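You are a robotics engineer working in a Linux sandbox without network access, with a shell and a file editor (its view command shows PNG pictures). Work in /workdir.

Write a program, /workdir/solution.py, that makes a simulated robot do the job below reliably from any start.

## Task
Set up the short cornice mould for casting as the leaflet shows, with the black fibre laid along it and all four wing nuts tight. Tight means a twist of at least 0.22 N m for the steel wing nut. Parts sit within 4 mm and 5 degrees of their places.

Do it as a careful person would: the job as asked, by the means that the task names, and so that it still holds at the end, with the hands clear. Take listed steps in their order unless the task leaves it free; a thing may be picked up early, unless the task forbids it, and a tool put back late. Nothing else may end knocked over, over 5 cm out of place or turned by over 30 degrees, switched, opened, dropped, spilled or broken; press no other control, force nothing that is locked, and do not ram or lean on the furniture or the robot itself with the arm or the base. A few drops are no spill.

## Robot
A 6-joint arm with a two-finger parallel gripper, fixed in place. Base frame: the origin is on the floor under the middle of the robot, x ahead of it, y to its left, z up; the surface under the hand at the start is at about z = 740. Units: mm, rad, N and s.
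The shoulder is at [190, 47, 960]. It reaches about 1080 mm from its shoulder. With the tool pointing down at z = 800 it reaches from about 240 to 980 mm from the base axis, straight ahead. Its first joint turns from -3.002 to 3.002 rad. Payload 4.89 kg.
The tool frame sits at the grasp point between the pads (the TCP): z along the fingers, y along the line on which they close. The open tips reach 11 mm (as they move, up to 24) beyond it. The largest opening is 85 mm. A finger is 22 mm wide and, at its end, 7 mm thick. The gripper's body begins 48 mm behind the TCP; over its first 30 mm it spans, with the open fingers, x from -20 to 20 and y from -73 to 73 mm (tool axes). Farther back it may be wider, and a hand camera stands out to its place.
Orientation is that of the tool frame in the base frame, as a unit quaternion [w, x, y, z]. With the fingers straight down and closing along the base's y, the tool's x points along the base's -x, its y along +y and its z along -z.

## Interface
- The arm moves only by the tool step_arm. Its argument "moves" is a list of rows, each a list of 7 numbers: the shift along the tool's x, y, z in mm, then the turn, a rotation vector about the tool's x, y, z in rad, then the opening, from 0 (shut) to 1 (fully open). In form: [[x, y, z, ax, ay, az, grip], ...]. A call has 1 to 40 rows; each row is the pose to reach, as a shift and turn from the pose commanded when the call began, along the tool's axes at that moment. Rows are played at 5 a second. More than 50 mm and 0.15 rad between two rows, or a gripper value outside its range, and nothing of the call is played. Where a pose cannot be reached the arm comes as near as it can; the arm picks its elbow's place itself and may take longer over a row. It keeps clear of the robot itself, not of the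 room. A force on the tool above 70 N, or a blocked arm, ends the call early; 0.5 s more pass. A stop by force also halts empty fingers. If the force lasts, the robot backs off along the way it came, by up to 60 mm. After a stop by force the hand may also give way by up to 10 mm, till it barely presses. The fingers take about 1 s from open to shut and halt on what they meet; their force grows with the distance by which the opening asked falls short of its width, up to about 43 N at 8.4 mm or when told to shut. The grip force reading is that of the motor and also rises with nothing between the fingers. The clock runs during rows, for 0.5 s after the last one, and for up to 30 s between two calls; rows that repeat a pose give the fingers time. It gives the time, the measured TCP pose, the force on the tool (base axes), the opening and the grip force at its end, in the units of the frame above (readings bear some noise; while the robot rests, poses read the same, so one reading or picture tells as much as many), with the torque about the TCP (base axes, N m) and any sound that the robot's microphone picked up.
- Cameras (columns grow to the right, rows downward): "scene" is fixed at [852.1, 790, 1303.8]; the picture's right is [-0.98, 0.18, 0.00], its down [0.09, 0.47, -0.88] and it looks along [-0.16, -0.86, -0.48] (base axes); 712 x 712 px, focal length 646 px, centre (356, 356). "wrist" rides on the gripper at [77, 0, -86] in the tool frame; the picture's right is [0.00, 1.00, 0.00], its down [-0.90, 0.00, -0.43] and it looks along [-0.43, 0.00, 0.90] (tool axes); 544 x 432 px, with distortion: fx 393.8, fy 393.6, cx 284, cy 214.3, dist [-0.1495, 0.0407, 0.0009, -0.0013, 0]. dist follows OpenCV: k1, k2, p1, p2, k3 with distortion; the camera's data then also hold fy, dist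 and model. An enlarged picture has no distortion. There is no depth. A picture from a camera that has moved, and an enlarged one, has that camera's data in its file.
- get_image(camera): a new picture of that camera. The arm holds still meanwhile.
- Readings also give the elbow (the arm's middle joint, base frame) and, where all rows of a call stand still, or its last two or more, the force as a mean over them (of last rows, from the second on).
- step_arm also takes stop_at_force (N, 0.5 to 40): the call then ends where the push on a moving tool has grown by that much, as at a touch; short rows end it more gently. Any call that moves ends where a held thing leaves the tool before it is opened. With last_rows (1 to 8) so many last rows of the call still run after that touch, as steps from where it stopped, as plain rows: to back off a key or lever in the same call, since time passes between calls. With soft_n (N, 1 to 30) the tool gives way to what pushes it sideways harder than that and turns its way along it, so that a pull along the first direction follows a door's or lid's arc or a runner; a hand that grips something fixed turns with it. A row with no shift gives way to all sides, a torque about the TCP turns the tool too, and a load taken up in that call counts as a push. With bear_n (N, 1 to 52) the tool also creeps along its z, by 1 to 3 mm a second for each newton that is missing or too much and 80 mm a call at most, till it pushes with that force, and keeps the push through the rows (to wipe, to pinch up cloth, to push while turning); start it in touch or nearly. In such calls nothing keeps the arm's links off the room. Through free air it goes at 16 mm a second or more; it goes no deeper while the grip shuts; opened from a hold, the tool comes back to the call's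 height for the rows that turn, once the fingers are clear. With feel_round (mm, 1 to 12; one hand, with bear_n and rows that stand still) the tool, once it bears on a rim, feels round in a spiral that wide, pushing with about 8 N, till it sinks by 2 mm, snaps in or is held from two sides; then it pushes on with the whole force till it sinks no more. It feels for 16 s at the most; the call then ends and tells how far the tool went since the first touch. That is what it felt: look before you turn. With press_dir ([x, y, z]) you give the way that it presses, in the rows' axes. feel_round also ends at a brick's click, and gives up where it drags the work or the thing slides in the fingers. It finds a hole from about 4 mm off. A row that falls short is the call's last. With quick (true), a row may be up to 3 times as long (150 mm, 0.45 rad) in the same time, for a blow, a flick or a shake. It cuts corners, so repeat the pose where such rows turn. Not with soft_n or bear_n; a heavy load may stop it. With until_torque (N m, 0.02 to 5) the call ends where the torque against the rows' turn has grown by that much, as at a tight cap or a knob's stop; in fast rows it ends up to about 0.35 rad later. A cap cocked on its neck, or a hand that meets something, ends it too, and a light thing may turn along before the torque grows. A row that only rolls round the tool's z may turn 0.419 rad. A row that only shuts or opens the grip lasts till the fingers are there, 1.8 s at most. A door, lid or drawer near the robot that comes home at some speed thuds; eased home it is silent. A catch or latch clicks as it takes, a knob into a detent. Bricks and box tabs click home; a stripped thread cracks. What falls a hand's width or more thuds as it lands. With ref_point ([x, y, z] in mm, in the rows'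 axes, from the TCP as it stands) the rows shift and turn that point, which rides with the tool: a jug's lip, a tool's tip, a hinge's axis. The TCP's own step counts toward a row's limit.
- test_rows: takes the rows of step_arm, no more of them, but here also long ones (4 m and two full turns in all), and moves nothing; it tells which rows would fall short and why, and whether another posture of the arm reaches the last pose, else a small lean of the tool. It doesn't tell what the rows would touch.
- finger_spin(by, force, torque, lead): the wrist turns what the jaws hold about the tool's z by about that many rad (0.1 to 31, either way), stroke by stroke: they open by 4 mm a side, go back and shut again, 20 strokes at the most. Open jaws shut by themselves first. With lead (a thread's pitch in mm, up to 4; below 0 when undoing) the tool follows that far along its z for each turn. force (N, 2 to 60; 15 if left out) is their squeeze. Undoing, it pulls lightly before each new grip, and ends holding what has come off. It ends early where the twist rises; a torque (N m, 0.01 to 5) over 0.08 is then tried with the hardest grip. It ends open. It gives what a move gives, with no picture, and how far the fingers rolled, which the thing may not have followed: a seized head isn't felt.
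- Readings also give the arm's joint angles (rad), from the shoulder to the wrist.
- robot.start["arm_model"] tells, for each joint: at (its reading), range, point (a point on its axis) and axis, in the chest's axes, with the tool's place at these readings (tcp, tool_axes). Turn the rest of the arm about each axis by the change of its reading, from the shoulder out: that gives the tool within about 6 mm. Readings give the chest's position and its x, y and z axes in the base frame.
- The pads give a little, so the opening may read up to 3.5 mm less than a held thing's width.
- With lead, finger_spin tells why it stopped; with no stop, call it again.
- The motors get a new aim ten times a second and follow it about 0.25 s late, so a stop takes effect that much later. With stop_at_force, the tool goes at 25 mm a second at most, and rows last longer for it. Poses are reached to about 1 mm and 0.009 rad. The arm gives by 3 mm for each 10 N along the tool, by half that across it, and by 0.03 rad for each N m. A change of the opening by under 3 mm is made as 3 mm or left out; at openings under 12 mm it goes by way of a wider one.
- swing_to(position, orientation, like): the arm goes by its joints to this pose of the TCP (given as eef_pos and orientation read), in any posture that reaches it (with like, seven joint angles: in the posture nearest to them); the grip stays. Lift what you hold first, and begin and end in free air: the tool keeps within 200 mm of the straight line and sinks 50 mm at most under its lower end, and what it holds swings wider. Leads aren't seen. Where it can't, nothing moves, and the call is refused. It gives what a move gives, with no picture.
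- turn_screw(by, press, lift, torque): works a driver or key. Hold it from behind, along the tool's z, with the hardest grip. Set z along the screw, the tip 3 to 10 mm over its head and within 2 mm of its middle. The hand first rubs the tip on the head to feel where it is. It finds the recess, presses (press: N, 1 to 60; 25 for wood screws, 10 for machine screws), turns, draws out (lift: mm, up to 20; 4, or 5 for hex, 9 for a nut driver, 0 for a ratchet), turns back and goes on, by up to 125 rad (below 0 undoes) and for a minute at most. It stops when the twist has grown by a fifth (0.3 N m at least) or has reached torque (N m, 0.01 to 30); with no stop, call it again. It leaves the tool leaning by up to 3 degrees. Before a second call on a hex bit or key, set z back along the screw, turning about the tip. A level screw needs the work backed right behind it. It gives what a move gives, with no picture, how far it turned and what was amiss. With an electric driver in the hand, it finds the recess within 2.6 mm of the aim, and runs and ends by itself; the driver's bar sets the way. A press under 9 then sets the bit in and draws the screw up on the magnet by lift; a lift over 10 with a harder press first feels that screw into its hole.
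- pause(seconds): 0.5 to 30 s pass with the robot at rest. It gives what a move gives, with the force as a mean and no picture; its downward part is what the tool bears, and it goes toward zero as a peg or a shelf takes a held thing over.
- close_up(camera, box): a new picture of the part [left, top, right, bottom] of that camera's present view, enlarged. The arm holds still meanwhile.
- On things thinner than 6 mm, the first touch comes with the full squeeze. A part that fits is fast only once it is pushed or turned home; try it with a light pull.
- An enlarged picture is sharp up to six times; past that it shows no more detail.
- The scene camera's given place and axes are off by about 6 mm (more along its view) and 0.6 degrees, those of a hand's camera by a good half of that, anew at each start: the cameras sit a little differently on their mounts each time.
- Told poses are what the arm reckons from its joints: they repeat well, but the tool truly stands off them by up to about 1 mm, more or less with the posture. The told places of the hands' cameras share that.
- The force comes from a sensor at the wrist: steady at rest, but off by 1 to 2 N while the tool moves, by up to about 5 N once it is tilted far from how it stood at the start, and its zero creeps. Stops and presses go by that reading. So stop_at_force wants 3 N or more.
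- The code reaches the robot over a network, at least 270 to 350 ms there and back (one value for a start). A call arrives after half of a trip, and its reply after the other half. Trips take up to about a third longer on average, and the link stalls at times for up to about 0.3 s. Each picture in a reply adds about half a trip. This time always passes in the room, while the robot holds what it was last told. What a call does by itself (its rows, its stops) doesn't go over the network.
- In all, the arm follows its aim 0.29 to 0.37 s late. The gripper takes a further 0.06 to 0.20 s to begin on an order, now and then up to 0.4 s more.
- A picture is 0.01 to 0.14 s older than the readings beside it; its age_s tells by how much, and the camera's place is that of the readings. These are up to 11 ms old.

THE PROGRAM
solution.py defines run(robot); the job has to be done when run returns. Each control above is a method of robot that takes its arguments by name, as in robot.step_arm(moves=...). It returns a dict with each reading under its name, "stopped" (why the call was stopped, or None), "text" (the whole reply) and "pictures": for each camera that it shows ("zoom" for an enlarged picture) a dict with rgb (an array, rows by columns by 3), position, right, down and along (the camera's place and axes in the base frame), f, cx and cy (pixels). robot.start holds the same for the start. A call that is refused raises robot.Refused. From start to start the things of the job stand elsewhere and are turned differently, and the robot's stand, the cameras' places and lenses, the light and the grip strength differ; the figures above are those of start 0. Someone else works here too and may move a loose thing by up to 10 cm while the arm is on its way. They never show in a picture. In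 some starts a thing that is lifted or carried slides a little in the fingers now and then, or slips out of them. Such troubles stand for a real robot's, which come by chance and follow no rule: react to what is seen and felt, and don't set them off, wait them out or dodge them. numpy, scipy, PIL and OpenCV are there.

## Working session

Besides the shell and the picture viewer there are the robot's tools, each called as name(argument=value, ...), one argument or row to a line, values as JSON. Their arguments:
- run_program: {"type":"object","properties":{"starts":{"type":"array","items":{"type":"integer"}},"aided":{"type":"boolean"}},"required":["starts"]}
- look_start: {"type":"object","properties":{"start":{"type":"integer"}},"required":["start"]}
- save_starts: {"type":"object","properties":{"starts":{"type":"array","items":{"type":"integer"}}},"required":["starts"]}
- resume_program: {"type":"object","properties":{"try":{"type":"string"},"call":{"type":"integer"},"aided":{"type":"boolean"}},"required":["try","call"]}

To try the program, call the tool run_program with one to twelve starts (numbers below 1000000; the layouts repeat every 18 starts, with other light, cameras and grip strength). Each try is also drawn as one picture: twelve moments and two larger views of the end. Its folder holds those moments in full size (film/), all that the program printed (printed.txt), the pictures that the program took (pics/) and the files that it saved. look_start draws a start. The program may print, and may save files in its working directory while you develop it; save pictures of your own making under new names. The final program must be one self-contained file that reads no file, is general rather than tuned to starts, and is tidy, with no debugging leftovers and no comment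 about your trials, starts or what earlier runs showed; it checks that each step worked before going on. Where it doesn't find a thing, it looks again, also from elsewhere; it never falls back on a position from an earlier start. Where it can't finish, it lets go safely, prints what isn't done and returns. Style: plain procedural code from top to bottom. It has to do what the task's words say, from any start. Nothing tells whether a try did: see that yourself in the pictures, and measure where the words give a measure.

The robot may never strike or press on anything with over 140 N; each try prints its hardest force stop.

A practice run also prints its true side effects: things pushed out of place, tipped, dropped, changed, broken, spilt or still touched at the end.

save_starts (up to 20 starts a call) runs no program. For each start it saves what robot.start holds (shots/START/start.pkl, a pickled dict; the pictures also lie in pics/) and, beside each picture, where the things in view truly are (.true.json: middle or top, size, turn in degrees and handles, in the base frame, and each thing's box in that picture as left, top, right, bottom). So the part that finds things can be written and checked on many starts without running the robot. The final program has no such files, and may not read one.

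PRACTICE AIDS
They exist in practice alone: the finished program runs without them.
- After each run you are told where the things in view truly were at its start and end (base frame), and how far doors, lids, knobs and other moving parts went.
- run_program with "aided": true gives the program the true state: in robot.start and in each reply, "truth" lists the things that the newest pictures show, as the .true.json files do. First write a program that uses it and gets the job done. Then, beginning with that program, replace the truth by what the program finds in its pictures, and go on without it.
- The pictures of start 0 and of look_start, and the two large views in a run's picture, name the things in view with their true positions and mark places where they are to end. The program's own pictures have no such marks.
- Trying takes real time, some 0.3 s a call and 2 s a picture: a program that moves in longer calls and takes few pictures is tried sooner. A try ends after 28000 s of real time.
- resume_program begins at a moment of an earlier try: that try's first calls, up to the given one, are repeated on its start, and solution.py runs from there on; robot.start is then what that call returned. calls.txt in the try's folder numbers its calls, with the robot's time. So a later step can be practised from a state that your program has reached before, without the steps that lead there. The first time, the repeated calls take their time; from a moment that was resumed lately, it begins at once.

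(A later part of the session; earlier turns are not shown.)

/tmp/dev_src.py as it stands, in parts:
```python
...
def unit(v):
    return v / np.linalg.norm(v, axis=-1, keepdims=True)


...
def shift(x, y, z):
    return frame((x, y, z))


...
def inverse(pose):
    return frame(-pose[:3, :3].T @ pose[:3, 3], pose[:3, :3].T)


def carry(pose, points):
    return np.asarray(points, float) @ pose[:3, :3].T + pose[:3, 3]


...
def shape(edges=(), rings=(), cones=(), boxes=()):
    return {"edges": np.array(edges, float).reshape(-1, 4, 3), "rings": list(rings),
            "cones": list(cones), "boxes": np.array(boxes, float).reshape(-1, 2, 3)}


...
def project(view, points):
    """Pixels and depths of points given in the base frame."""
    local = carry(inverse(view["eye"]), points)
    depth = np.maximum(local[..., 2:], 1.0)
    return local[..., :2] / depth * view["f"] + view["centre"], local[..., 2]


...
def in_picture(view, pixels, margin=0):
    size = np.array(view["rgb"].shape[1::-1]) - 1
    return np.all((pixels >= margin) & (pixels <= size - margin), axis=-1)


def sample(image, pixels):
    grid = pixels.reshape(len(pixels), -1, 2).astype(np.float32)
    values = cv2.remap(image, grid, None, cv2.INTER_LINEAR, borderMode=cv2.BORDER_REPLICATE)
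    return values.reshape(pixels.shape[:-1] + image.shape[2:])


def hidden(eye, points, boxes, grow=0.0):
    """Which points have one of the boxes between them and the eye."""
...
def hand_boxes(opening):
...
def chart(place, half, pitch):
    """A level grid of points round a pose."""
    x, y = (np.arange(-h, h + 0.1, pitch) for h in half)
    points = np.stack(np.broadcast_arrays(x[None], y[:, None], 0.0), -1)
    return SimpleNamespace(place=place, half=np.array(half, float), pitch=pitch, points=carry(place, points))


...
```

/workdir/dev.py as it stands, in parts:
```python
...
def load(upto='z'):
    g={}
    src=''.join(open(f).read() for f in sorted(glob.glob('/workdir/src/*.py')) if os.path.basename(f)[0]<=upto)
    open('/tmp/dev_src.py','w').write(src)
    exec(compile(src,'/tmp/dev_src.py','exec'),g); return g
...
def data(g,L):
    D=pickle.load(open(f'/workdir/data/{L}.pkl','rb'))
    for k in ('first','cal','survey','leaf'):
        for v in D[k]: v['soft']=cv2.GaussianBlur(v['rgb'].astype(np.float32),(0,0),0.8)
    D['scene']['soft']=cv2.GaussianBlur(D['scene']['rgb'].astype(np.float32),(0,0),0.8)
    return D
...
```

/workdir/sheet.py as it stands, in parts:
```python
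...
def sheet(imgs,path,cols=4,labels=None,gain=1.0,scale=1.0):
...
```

```bash
cd /workdir && cat src/f_move.py x_common.py x11.py dev.py t3.py
```

```text
# ---------------------------------------------------------------- keeping clear of things
# A solid is a 5 x 3 array: a box's centre, its half sizes and its three axes.

def solids(pose, boxes):
    axes = np.broadcast_to(pose[:3, :3].T, (len(boxes), 3, 3))
    return np.concatenate([carry(pose, boxes.mean(1))[:, None], np.diff(boxes, axis=1) / 2, axes], 1)


def extents(bodies):
    return np.einsum("nk,nkj->nj", bodies[:, 1], abs(bodies[:, 2:]))


def gap(ones, others, most=30.0):
    """The least room between two sets of solids; below zero where they overlap."""
    if not len(ones) or not len(others):
        return most
    rough = abs(ones[:, None, 0] - others[None, :, 0]) - extents(ones)[:, None] - extents(others)[None]
    first, second = np.nonzero(rough.max(2) < most)
    if not len(first):
        return most
    a, b = ones[first], others[second]
    crossed = np.cross(a[:, 2:, None], b[:, None, 2:]).reshape(-1, 9, 3)
    axes = np.concatenate([a[:, 2:], b[:, 2:], crossed / (np.linalg.norm(crossed, axis=2, keepdims=True) + 1e-9)], 1)
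    room = abs(axes @ (a[:, 0] - b[:, 0])[..., None])
    for body in (a, b):
        room = room - abs(axes @ body[:, 2:].transpose(0, 2, 1)) @ body[:, 1, :, None]
    room = np.where(abs(axes).sum(2) > 0.5, room[..., 0], -1e3)
    return min(most, room.max(1).min())


def surroundings(cell, *but):
    """The solids of all known things, but for those named and the one in the hand."""
    bodies = [solids(thing.pose, SHAPES[thing.kind]["boxes"]) for thing in cell.things
              if thing is not cell.held and not any(thing is other for other in but)]
    return np.concatenate(bodies + [solids(shift(0, 0, TABLE), box(2000, 2000, (-100, 0))[None])])


def wrist_solids(cell, tool, joints):
    """The arm's last links, with a berth round them."""
    pitch = joints[1] + joints[2] - joints[3]
    link = frame(tool[:3, 3] - cell.links[4] * tool[:3, 2], turn(EZ * joints[0]) @ turn(EY * pitch))
    return np.concatenate([solids(tool, box(46, 46, (-150, -305))[None]),
                           solids(link, np.array([box((-165, 0), 50, 50), box((-160, -45), (-185, 60), 55)]))])


def clearance(cell, tool, opening, others, joints=None):
    bodies = solids(tool, hand_boxes(opening))
    if joints is not None:
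        bodies = np.concatenate([bodies, wrist_solids(cell, tool, joints)])
    return gap(bodies, others)


def joint_path(cell, start, goal):
    """Tool poses, a row apart, along a straight line in the joints."""
    count = 1
    while True:
        angles = np.linspace(start, goal, count + 1)
        poses = [forward(cell, joints)[0] for joints in angles]
        stride = max(max(d / 45, a / 0.138) for d, a in map(apart, poses, poses[1:]))
        if stride <= 1:
            return list(zip(poses[1:], angles[1:]))
        count = max(count + 1, int(count * stride))


def route(cell, goal, opening):
    """A path to a tool pose that keeps the hand and its load clear of all that is known."""
    others = surroundings(cell)
    first, last = solve(cell, cell.aim, 0), solve(cell, goal, 0)
    first = cell.joints if first is None else first
    first[5] = cell.joints[5] + wrap(first[5] - cell.joints[5])

    def room(tool, joints):
        free = clearance(cell, tool, max(opening, cell.width), others, joints)
        if cell.held:
            free = min(free, gap(solids(tool @ inverse(cell.grasp), SHAPES[cell.held.kind]["boxes"]), others))
        return free

    def raised(tool, joints, height):
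        lifted = solve(cell, moved(tool, EZ * max(0, height - tool[2, 3])), 0)
        if lifted is None:
            return joints - np.array([0, 0.35, -0.3, -0.05, 0, 0]) * max(0, height - tool[2, 3]) / 200
        return np.r_[lifted[:5], joints[5] + wrap(lifted[5] - joints[5])]

    needed = min(22, room(cell.aim, first) - 1, room(goal, last) - 1)
    low, best = min(cell.aim[2, 3], goal[2, 3]), None
    for rise, draw_in in ((0, 0), (40, 0), (90, 0), (150, 0), (150, 1), (240, 0), (300, 1), (400, 1)):
        stops = [first, raised(cell.aim, first, low + rise), raised(goal, last, low + rise), last]
        if draw_in:
            stops.insert(2, (stops[1] + stops[2]) / 2 + (0, -0.35, 0.4, 0.05, 0, 0))
        path = [step for a, b in zip(stops, stops[1:]) if abs(a - b).max() > 0.01 for step in joint_path(cell, a, b)]
        least = min([room(*step) for step in path[:-1]], default=needed)
        if best is None or least > best[0]:
            best = least, path
        if least >= needed:
            break
    return [pose for pose, _ in best[1][:-1]] + [goal]


def travel(cell, goal, opening=None):
    """Go to a pose through free air; returns whether nothing stopped the arm."""
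    path = route(cell, goal, cell.opening if opening is None else opening)
    return play(cell, path + [goal], opening)


SIGHT = np.array([-0.3, 0.0, 0.954])


def vantage(cell, target, distance, roll=None, lean=None):
    """A free tool pose from which the hand camera sees a point, steeply unless a lean is asked."""
    target, eye = np.asarray(target, float), cell.mount[:3, 3]
    outward = unit((target - cell.pivots[0]) * (1, 1, 0))
    others, options = surroundings(cell), []
    for tilt in (0, 0.25, 0.5, 0.75):
        for nod in (0, 0.3) if lean is None else (lean,):
            for yaw in np.arange(24) * np.pi / 12:
                axes = turn(np.cross(outward, EZ) * tilt) @ turn(EZ * yaw) @ DOWN[:3, :3] @ turn(EY * nod)
                for far in distance * np.array([1, 1.3, 1.7]):
                    tool = frame(target - axes @ (eye + far * SIGHT), axes)
                    joints = solve(cell, tool)
                    if joints is not None:
                        slant = tilt if lean is not None else np.arccos(-axes[2] @ unit(SIGHT))
                        effort = 0.12 * abs(joints - cell.joints).sum() if roll is None else abs(joints[5] - roll)
                        options.append((2 * slant + effort + 1.5 * far / distance, tool, joints))
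    for _, tool, joints in sorted(options, key=lambda option: option[0]):
        if clearance(cell, tool, cell.width, others, joints) >= 30 and not screened(cell, tool, target):
            return tool
    return None


def screened(cell, tool, target):
    """Whether the leaflet stands between the hand camera and a point."""
    eye = (tool @ cell.mount)[:3, 3]
    for thing in cell.things:
        back = inverse(thing.pose)
        if thing.kind == "leaflet" and hidden(carry(back, eye), carry(back, [target]), SHAPES["leaflet"]["boxes"])[0]:
            return True
    return False

import pickle
np.set_printoptions(suppress=True,precision=2,linewidth=200)
BED=frame([735.66,-169.44,758],turn(EZ*np.radians(45.1+180)))
CORR=frame([1.06,0.22,-4.36],turn(np.array([0,0.48,0.33])/300))
VIEWS=[]
def boot(robot):
    s0=pickle.load(open('/workdir/shots/0/start.pkl','rb'))
    cell=connect(SimpleNamespace(start=s0)); cell.robot=robot; cell.correction=CORR
    note(cell,robot.start); cell.aim=cell.tool; cell.opening=cell.width
    return cell
def say(cell,tag,ref=BED):
    d=inverse(ref)@cell.tool
    print(tag,'pos',d[:3,3],'aim-meas',cell.aim[:3,3]-cell.tool[:3,3],'F',cell.force,'M',cell.moment,'w',cell.width,cell.stopped)
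def keep(v):
    VIEWS.append({k:x for k,x in v.items() if k!='soft'}); pickle.dump(VIEWS,open('views.pkl','wb')); return v
def scene(cell,X,half=40):
    sc=pickle.load(open('/workdir/shots/0/start.pkl','rb'))['pictures']['scene']
    v=as_view(sc,camera_frame(sc)); u=project(v,X)[0]
    p=cell.robot.close_up(camera='scene',box=[int(u[0]-half),int(u[1]-half),int(u[0]+half),int(u[1]+half)])['pictures']['zoom']
    return keep(as_view(p,camera_frame(p)))
def rep(cell,tag,ref=None):
    ref=BED if ref is None else ref
    d=inverse(ref)@cell.tool
    print(tag,d[:3,3],'yaw',round(1000*wrap(heading(d[:3,0]),np.pi),1),'tilt',1000*d[:2,2],'F',ref[:3,:3].T@cell.force,'M',ref[:3,:3].T@cell.moment,'w',cell.width,(cell.stopped or '')[:70])
def extra(reply):
    print('   >>',' | '.join(l for l in reply['text'].split('\n') if l.split(':')[0] not in ('time_s','eef_pos','orientation','force','moment','grip_width','gripper_force','joint angles','elbow','chest position','chest axes','mean force')))
def run(robot):
    cell=connect(robot)
    SHAPES['zone']=shape(boxes=[box(330,(135,450),(-18,120)),box(330,(200,450),(-18,270))])
    p=robot.start['pictures']['scene']; sv=as_view(p,camera_frame(p))
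    guess=bed_guesses(sv)[0][2]; guess[2,3]=758
    out={'start':{k:v for k,v in robot.start.items() if k!='pictures'},'lens':{k:v for k,v in cell.lens.items()},'scene':{k:x for k,x in sv.items() if k!='soft'},'first':[], 'cal':[], 'survey':[],'leaf':[]}
    def kp(name,v): out[name].append({k:x for k,x in v.items() if k!='soft'}); return v
    bed=SimpleNamespace(kind='bed',pose=guess); zone=SimpleNamespace(kind='zone',pose=guess); cell.things=[bed,zone]
    travel(cell,vantage(cell,guess[:3,3],480),85)
    v=kp('first',look(cell)); g=bed_guesses(v)
    pose,share,_=fit(SHAPES['bed'],g[0][2],[v],(10,10,10,0,0,.1),(6,3,2))
    bed.pose=zone.pose=pose
    plan=list(zip(np.linspace(-2.7,2.7,8),(0.35,-0.2,0.,0.35,-0.2,0.35,0.,-0.2),[STUDS[i] for i in (0,2,3,1,2,0,1,3)]))
    if cell.joints[5]>0: plan=plan[::-1]
    V=[]
    for roll,lean,stud in plan:
        travel(cell,vantage(cell,carry(pose,stud),190,roll,lean))
        V.append(kp('cal',look(cell)))
        V.append(kp('cal',look(cell,carry(pose,[stud,stud-48*EZ]),25)))
    pose,share,mount=fit(SHAPES['bed'],pose,V,(10,10,10,0,0,.1),(8,4,2,1,0.6),mount_give=(4,4,6,.01,.01,.01))
    print('bed',pose[:3,3],np.degrees(heading(pose[:3,0])),share,'mount',mount[:3,3],turn_of(mount)*1000)
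    out['bed']=pose; out['mount']=mount; cell.correction=mount; bed.pose=zone.pose=pose
    for x,y in ((-150,-150),(-450,-150),(-450,130),(-170,100),(170,100),(450,150),(450,-130),(150,-150)):
        travel(cell,vantage(cell,carry(pose,[x,y,-18]),400)); kp('survey',look(cell))
        if y==100:
            travel(cell,vantage(cell,carry(pose,[x*0.6,230,120]),380,lean=-0.2)); kp('leaf',look(cell))
    pickle.dump(out,open('data.pkl','wb'))
import glob,pickle,os,sys,json,time
import numpy as np,cv2
from sheet import sheet
def load(upto='z'):
    g={}
    src=''.join(open(f).read() for f in sorted(glob.glob('/workdir/src/*.py')) if os.path.basename(f)[0]<=upto)
    open('/tmp/dev_src.py','w').write(src)
    exec(compile(src,'/tmp/dev_src.py','exec'),g); return g
def draw(g,view,items,gain=1.3):
    im=np.clip(view['rgb']*gain,0,255).astype(np.uint8).copy()
    for form,pose in items:
        if isinstance(form,str): form=g['SHAPES'][form]
        eye=g['carry'](g['inverse'](pose),view['eye'][:3,3])
        if not len(form['edges']) and not form['rings']:
            form=g['shape']([e for b in form['boxes'] for e in g['prism']([(b[0,0],b[0,1]),(b[1,0],b[0,1]),(b[1,0],b[1,1]),(b[0,0],b[1,1])],2,b[0,2],b[1,2])])
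        P,_=g['outline'](form,eye,np.clip(8*np.linalg.norm(eye)/view['f'],0.7,6))
        u,d=g['project'](view,g['carry'](pose,P))
        for x,y in u[(d>20)&g['in_picture'](view,u)]: cv2.circle(im,(int(x*16),int(y*16)),12,(0,255,255),-1,cv2.LINE_AA,4)
    return im
def data(g,L):
    D=pickle.load(open(f'/workdir/data/{L}.pkl','rb'))
    for k in ('first','cal','survey','leaf'):
        for v in D[k]: v['soft']=cv2.GaussianBlur(v['rgb'].astype(np.float32),(0,0),0.8)
    D['scene']['soft']=cv2.GaussianBlur(D['scene']['rgb'].astype(np.float32),(0,0),0.8)
    return D
def truth(L): return json.load(open(f'/workdir/shots/{L}/pics/000_scene.true.json'))['things']
from dev import *
g=load(); globals().update(g)
np.set_printoptions(suppress=True,precision=2,linewidth=200)
for L in range(18):
    D=data(g,L); v=D['first'][0]; t=time.time()
    G=bed_guesses(v); p0=G[0][2]
    p1,s1,_=fit(SHAPES['bed'],p0,[v],(10,10,10,0,0,.1),(6,3,2))
    p1[2,3]=758
    MG=(4,4,6,.01,.01,.01)
    p,s,m=fit(SHAPES['bed'],p1,D['first']+D['cal'][::2],(10,10,3,0,0,.1),(16,10,6,3),mount_give=MG)
    V=[dict(x,eye=x['eye']@m) for x in D['cal']]
    p,s,m2=fit(SHAPES['bed'],p,V,(10,10,10,0,0,.1),(3,2,1,.6),mount_give=MG); m=m@m2
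    print(L,p0[:3,3],round(G[0][1],2),round(s1,2),p[:3,3],round(np.degrees(heading(p[:3,0])),2),round(s,2),m[:3,3],turn_of(m)*1000,round(time.time()-t,1))
    raw=pickle.load(open(f'/workdir/data/{L}.pkl','rb'))
    for k in ('survey','leaf'):
        for x in raw[k]: x['eye']=x['eye']@inverse(raw['mount'])@m
    raw['mount']=m; raw['bed']=p; pickle.dump(raw,open(f'/workdir/data/{L}.pkl','wb'))
```

```bash
cd /workdir && cat sheet.py x10.py x9.py | head -200; ls runs | tail -30; python3 -c "
import json
for t in json.load(open('shots/0/pics/000_scene.true.json'))['things']: print(t)
"
```

```text
import numpy as np, cv2
def sheet(imgs,path,cols=4,labels=None,gain=1.0,scale=1.0):
    h=max(i.shape[0] for i in imgs); w=max(i.shape[1] for i in imgs)
    rows=(len(imgs)+cols-1)//cols
    M=np.zeros((rows*h,cols*w,3),np.uint8)
    for k,im in enumerate(imgs):
        im=np.clip(im.astype(float)*gain,0,255).astype(np.uint8).copy()
        if im.ndim==2: im=np.dstack([im]*3)
        if labels is not None: cv2.putText(im,str(labels[k]),(4,16),0,0.55,(255,255,0),1,cv2.LINE_AA)
        M[(k//cols)*h:(k//cols)*h+im.shape[0],(k%cols)*w:(k%cols)*w+im.shape[1]]=im
    if scale!=1: M=cv2.resize(M,None,fx=scale,fy=scale,interpolation=cv2.INTER_AREA)
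    cv2.imwrite(path,M[:,:,::-1])
def run(robot):
    cell=boot(robot); cell.opening=0
    goal=BED@shift(STUD_X,-STUD_Y,STUD_TOP)@spin(EZ,-0.4)
    yaw=heading(cell.tool[:3,0])
    def T(c,z,yaw): return frame([c[0],c[1],z],turn(EZ*(yaw-np.pi)))@DOWN
    c=goal[:3,3].copy(); z=cell.tool[2,3]
    def roll(a,b,za,zb,step=0.4):
        n=int(np.ceil(abs(b-a)/step)); return [T(c,za+(zb-za)*k/n,a+(b-a)*k/n) for k in range(1,n+1)]
    play(cell,[T(c,z,yaw)]*2,50)
    z=goal[2,3]+4+tip(17)
    y0=yaw+3*np.pi/2
    play(cell,[T(c,z+18,yaw)]+roll(yaw,y0,z+18,z+18)); jaws(cell,17)
    y1=y0-np.pi-0.9
    for k in range(11):
        play(cell,[T(c,z,y0)]*2,stop_at_force=8); rep(cell,'down',goal)
        ok=play(cell,roll(y0,y0-np.pi-0.58,z,z,0.3),until_torque=0.15); rep(cell,'turn%d'%k,goal)
        if not ok: extra({'text':cell.text}); break
        play(cell,[T(c,z,y0-np.pi-0.29),T(c,z,y0-np.pi),T(c,z+18,y0-np.pi)]+roll(y0-np.pi,y0,z+18,z+18))
    for k in range(14):
        play(cell,[cell.aim@spin(EZ,0.035)]*2)
        M=[cell.moment]+[robot.pause(seconds=0.5)['moment'] for i in range(2)]
        rep(cell,'tight',goal); print('     ',np.array(M)[:,2],cell.text.count('crack'))
        if np.mean(M,0)[2]>0.9: break
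    keep(look(cell,goal[:3,3],25))
    play(cell,[cell.aim@spin(EZ,-0.3)]*2,24); go(cell,moved(cell.aim,[0,0,50])); keep(look(cell,goal[:3,3],25))
def run(robot):
    cell=boot(robot); cell.opening=52
    goal=BED@shift(STUD_X,-STUD_Y,STUD_TOP)@spin(EZ,-0.4)
    p=BED@shift(STUD_X,-STUD_Y,RULE_TOP)@spin(EZ,np.radians(96-45.1))
    def see(p):
        v=keep(look(cell,carry(p,[0,0,9]),25)); p,sh,_=fit(SHAPES['nut'],p,[v],[2,2,.2,0,0,.3],(4,2,1,.5)); print('  nut',(inverse(goal)@p)[:3,3],sh,'yaw',np.degrees(heading(p[:3,0]))%180); return p
    p=see(p)
    yaw=heading(cell.tool[:3,0])
    def T(c,z,yaw): return frame([c[0],c[1],z],turn(EZ*(yaw-np.pi)))@DOWN
    c=p[:3,3].copy(); z=p[2,3]+10.8+tip(3)
    y=heading(p[:3,0]); y=yaw+1.57+wrap(y-yaw-1.57,np.pi)
    go(cell,T(c,z+12,y),16); trim(cell,T(c,z+12,y)); go(cell,moved(cell.aim,[0,0,-12])); play(cell,[cell.aim]*2,0); rep(cell,'shut',goal)
    for k in range(14):
        play(cell,[cell.aim@spin(EZ,0.035)]*2)
        M=[cell.moment]+[robot.pause(seconds=0.5)['moment'] for i in range(2)]
        rep(cell,'tight',goal); print('     ',np.array(M)[:,2],cell.text.count('crack'))
        if np.mean(M,0)[2]>0.8: break
    play(cell,[cell.aim]*2,16); go(cell,moved(cell.aim,[0,0,30]))
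    print(heading(cell.tool[:3,0])-y); see(p@spin(EZ,0.7*wrap(heading(cell.tool[:3,0])-y)))
011_start0
012_start0
013_start0
014_start0
015_start0
016_start0
017_start0
018_start0
019_start0
020_start0
021_start0
021_start11
022_start19
022_start20
022_start21
022_start22
022_start23
022_start24
022_start25
022_start26
022_start27
023_start28
023_start29
023_start30
023_start31
023_start32
023_start33
023_start34
023_start35
023_start36
{'name': 'green side rule', 'centre': [578.0, -10.0, 767.0], 'size': [360.0, 30.0, 54.0], 'yaw': 46.0, 'tilt': 0, 'foot_top_z': [740.0, 794.0], 'box': [366, 349, 492, 487]}
{'name': 'red end stop', 'centre': [740.0, 8.0, 764.0], 'size': [12.0, 130.0, 48.0], 'yaw': -44.0, 'tilt': 0, 'foot_top_z': [740.0, 788.0], 'box': [306, 392, 362, 461]}
{'name': 'pine lath', 'centre': [534.0, -322.0, 750.0], 'size': [348.0, 14.0, 20.0], 'yaw': -48.0, 'tilt': 0, 'foot_top_z': [740.0, 760.0], 'box': [341, 299, 492, 352]}
{'name': 'blue bridge', 'centre': [937.0, -19.0, 755.0], 'size': [18.0, 174.0, 30.0], 'yaw': -145.0, 'tilt': 0, 'foot_top_z': [740.0, 770.0], 'box': [162, 403, 243, 472]}
{'name': 'green side rule', 'centre': [612.0, -62.0, 767.0], 'size': [360.0, 30.0, 54.0], 'yaw': -136.0, 'tilt': 0, 'foot_top_z': [740.0, 794.0], 'box': [332, 338, 466, 465]}
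{'name': 'red end stop', 'centre': [773.0, 132.0, 764.0], 'size': [12.0, 130.0, 48.0], 'yaw': 50.0, 'tilt': 0, 'foot_top_z': [740.0, 788.0], 'box': [281, 451, 371, 514]}
{'name': 'pine lath', 'centre': [474.0, -331.0, 750.0], 'size': [348.0, 14.0, 20.0], 'yaw': -42.0, 'tilt': 0, 'foot_top_z': [740.0, 760.0], 'box': [363, 298, 524, 347]}
{'name': 'blue bridge', 'centre': [987.0, 34.0, 755.0], 'size': [18.0, 174.0, 30.0], 'yaw': -132.0, 'tilt': 0, 'foot_top_z': [740.0, 770.0], 'box': [114, 432, 217, 495]}
{'name': 'fibre wad', 'centre': [862.0, 157.0, 749.0], 'size': [74.0, 38.0, 19.0], 'yaw': 118.0, 'tilt': 0, 'foot_top_z': [740.0, 759.0], 'box': [235, 494, 278, 534]}
{'name': 'fibre wad', 'centre': [972.0, 219.0, 749.0], 'size': [74.0, 38.0, 19.0], 'yaw': 163.0, 'tilt': 0, 'foot_top_z': [740.0, 759.0], 'box': [135, 546, 200, 581]}
{'name': 'fibre wad', 'centre': [1112.0, -5.0, 749.0], 'size': [74.0, 38.0, 19.0], 'yaw': 122.0, 'tilt': 0, 'foot_top_z': [740.0, 759.0], 'box': [55, 444, 92, 476]}
{'name': 'brass pin', 'centre': [549.0, -464.0, 763.0], 'size': [14.0, 14.0, 47.0], 'yaw': 54.0, 'tilt': 0, 'foot_top_z': [740.0, 787.0], 'box': [384, 281, 391, 303]}
{'name': 'brass pin', 'centre': [681.0, -515.0, 763.0], 'size': [14.0, 14.0, 47.0], 'yaw': -123.0, 'tilt': 0, 'foot_top_z': [740.0, 787.0], 'box': [320, 277, 327, 298]}
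{'name': 'brass pin', 'centre': [422.0, -153.0, 763.0], 'size': [14.0, 14.0, 47.0], 'yaw': -71.0, 'tilt': 0, 'foot_top_z': [740.0, 787.0], 'box': [493, 341, 502, 366]}
{'name': 'brass pin', 'centre': [746.0, -354.0, 763.0], 'size': [14.0, 14.0, 47.0], 'yaw': 59.0, 'tilt': 0, 'foot_top_z': [740.0, 787.0], 'box': [298, 310, 306, 333]}
{'name': 'steel wing nut', 'centre': [359.0, -333.0, 748.0], 'size': [41.0, 15.0, 19.0], 'yaw': 60.0, 'tilt': 90, 'foot_top_z': [740.0, 755.0], 'box': [486, 312, 498, 322]}
```

View /workdir/start0/pics/000_scene.png

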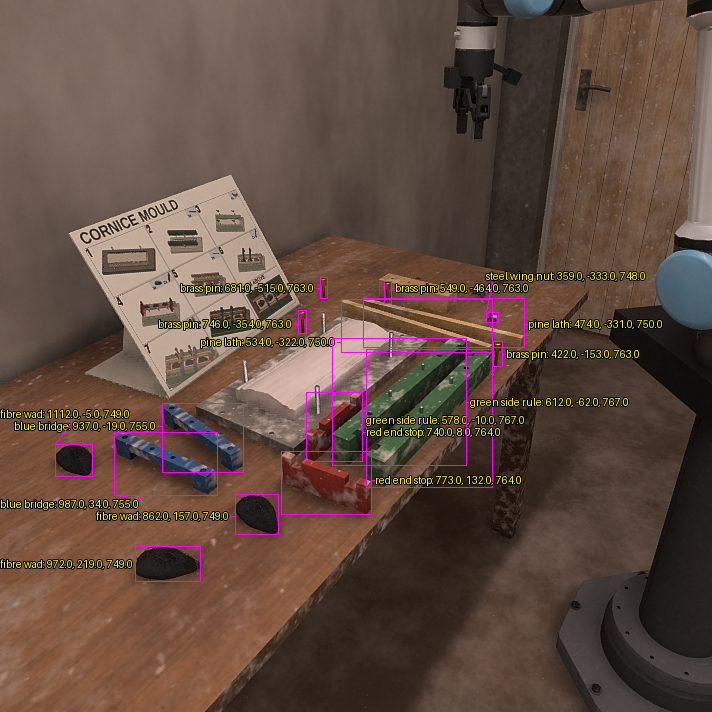

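```bash
cd /workdir && cat > t4.py <<'E'
from dev import *
g=load(); globals().update(g)
D=data(g,0)
sheet([v['rgb'] for v in D['first']+D['survey']+D['leaf']],'v/s0.png',cols=4,gain=1.2,scale=0.9)
print(D['survey'][0]['rgb'].shape,D['survey'][0]['f'])
E
python3 t4.py; ls v | head -80
```

```text
(435, 544, 3) 351.2
a.png
b.png
c.png
leaf.png
s0.png
scenes0.png
scenes1.png
scenes2.png
wrists.png
```

View /workdir/v/s0.png

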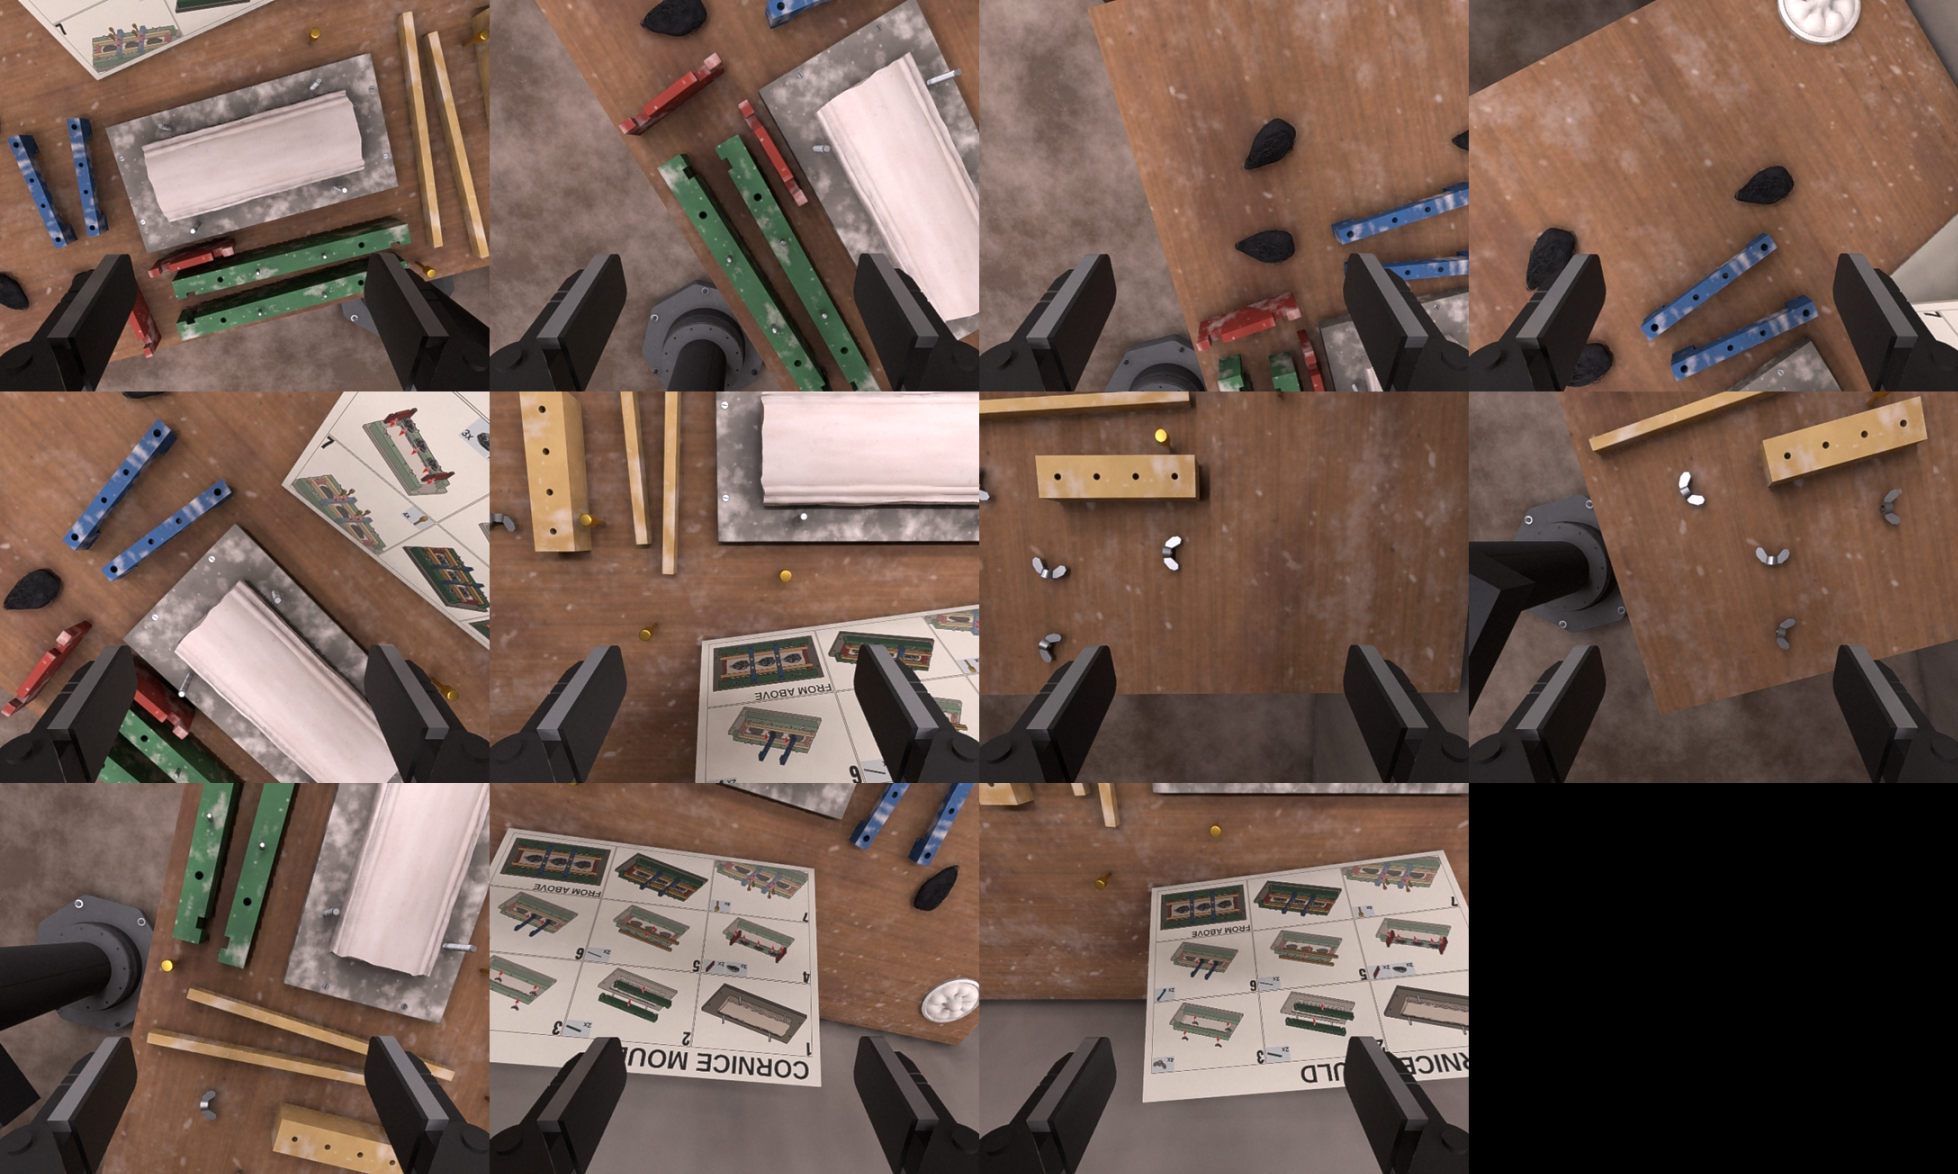

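View /workdir/v/leaf.png

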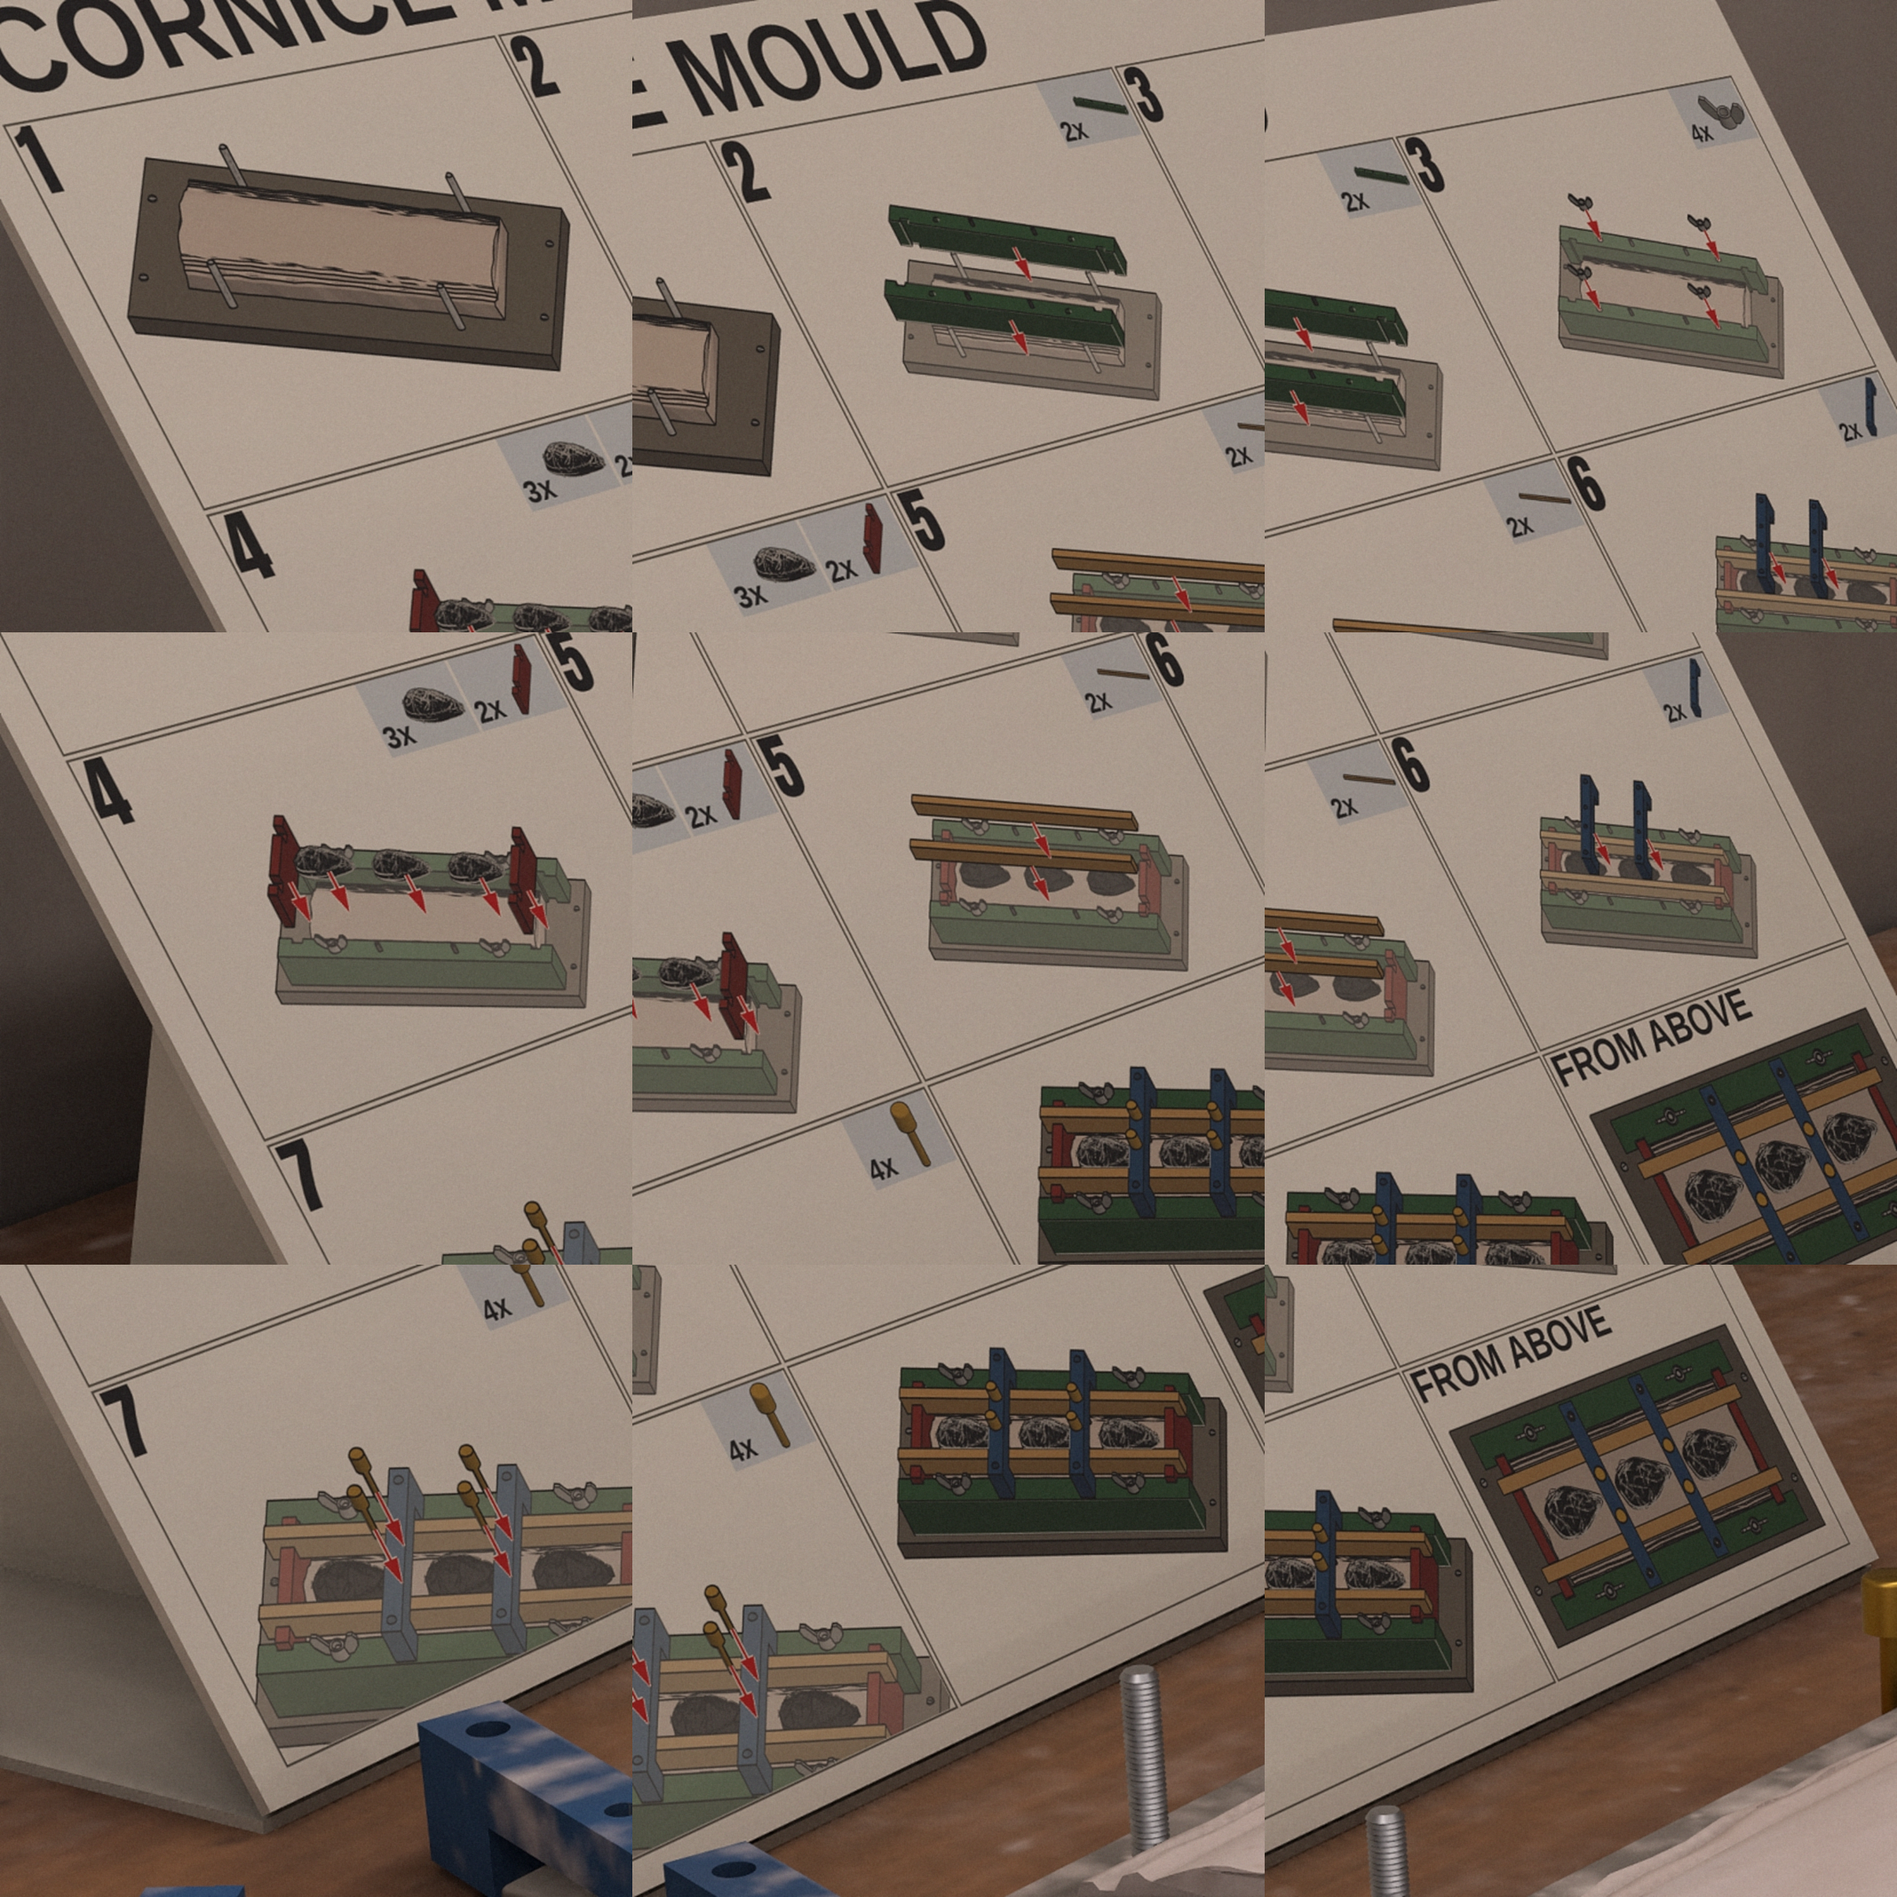

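```bash
cd /workdir && cat > t5.py <<'E'
from dev import *
g=load(); globals().update(g)
ims=[]
for L in range(18):
    D=data(g,L); bed=D['bed']
    grid=chart(bed@shift(0,50,-18),(700,420),2)
    best=np.full(grid.points.shape[:2],-9.); out=np.zeros(grid.points.shape,np.float32)
    for v in D['first']+D['survey']:
        if v is D['first'][0]: v=dict(v,eye=v['eye']@D['mount'])
        px,d=project(v,grid.points); ok=in_picture(v,px)&(d>50)
        eye=v['eye'][:3,3]
        back=inverse(v['tool'])
        hid=hidden(carry(back,eye),carry(back,grid.points[::4,::4].reshape(-1,3)),hand_boxes(85)[5:],2).reshape(grid.points[::4,::4].shape[:2])
        hid=cv2.resize(cv2.dilate(hid.astype(np.uint8),np.ones((3,3))),grid.points.shape[1::-1],interpolation=cv2.INTER_NEAREST)>0
        sc=unit(eye-grid.points)[...,2]; sc[~ok|hid]=-9
        m=sc>best; out[m]=sample(v['soft'],px)[m]; best=np.maximum(best,sc)
    ims.append(out[::-1])
sheet(ims[:9],'v/a.png',cols=3,labels=range(9),gain=1.2,scale=0.95)
sheet(ims[9:],'v/b.png',cols=3,labels=range(9,18),gain=1.2,scale=0.95)
E
time python3 t5.py
```

```text
real	0m11.666s
user	0m11.220s
sys	0m0.641s
```

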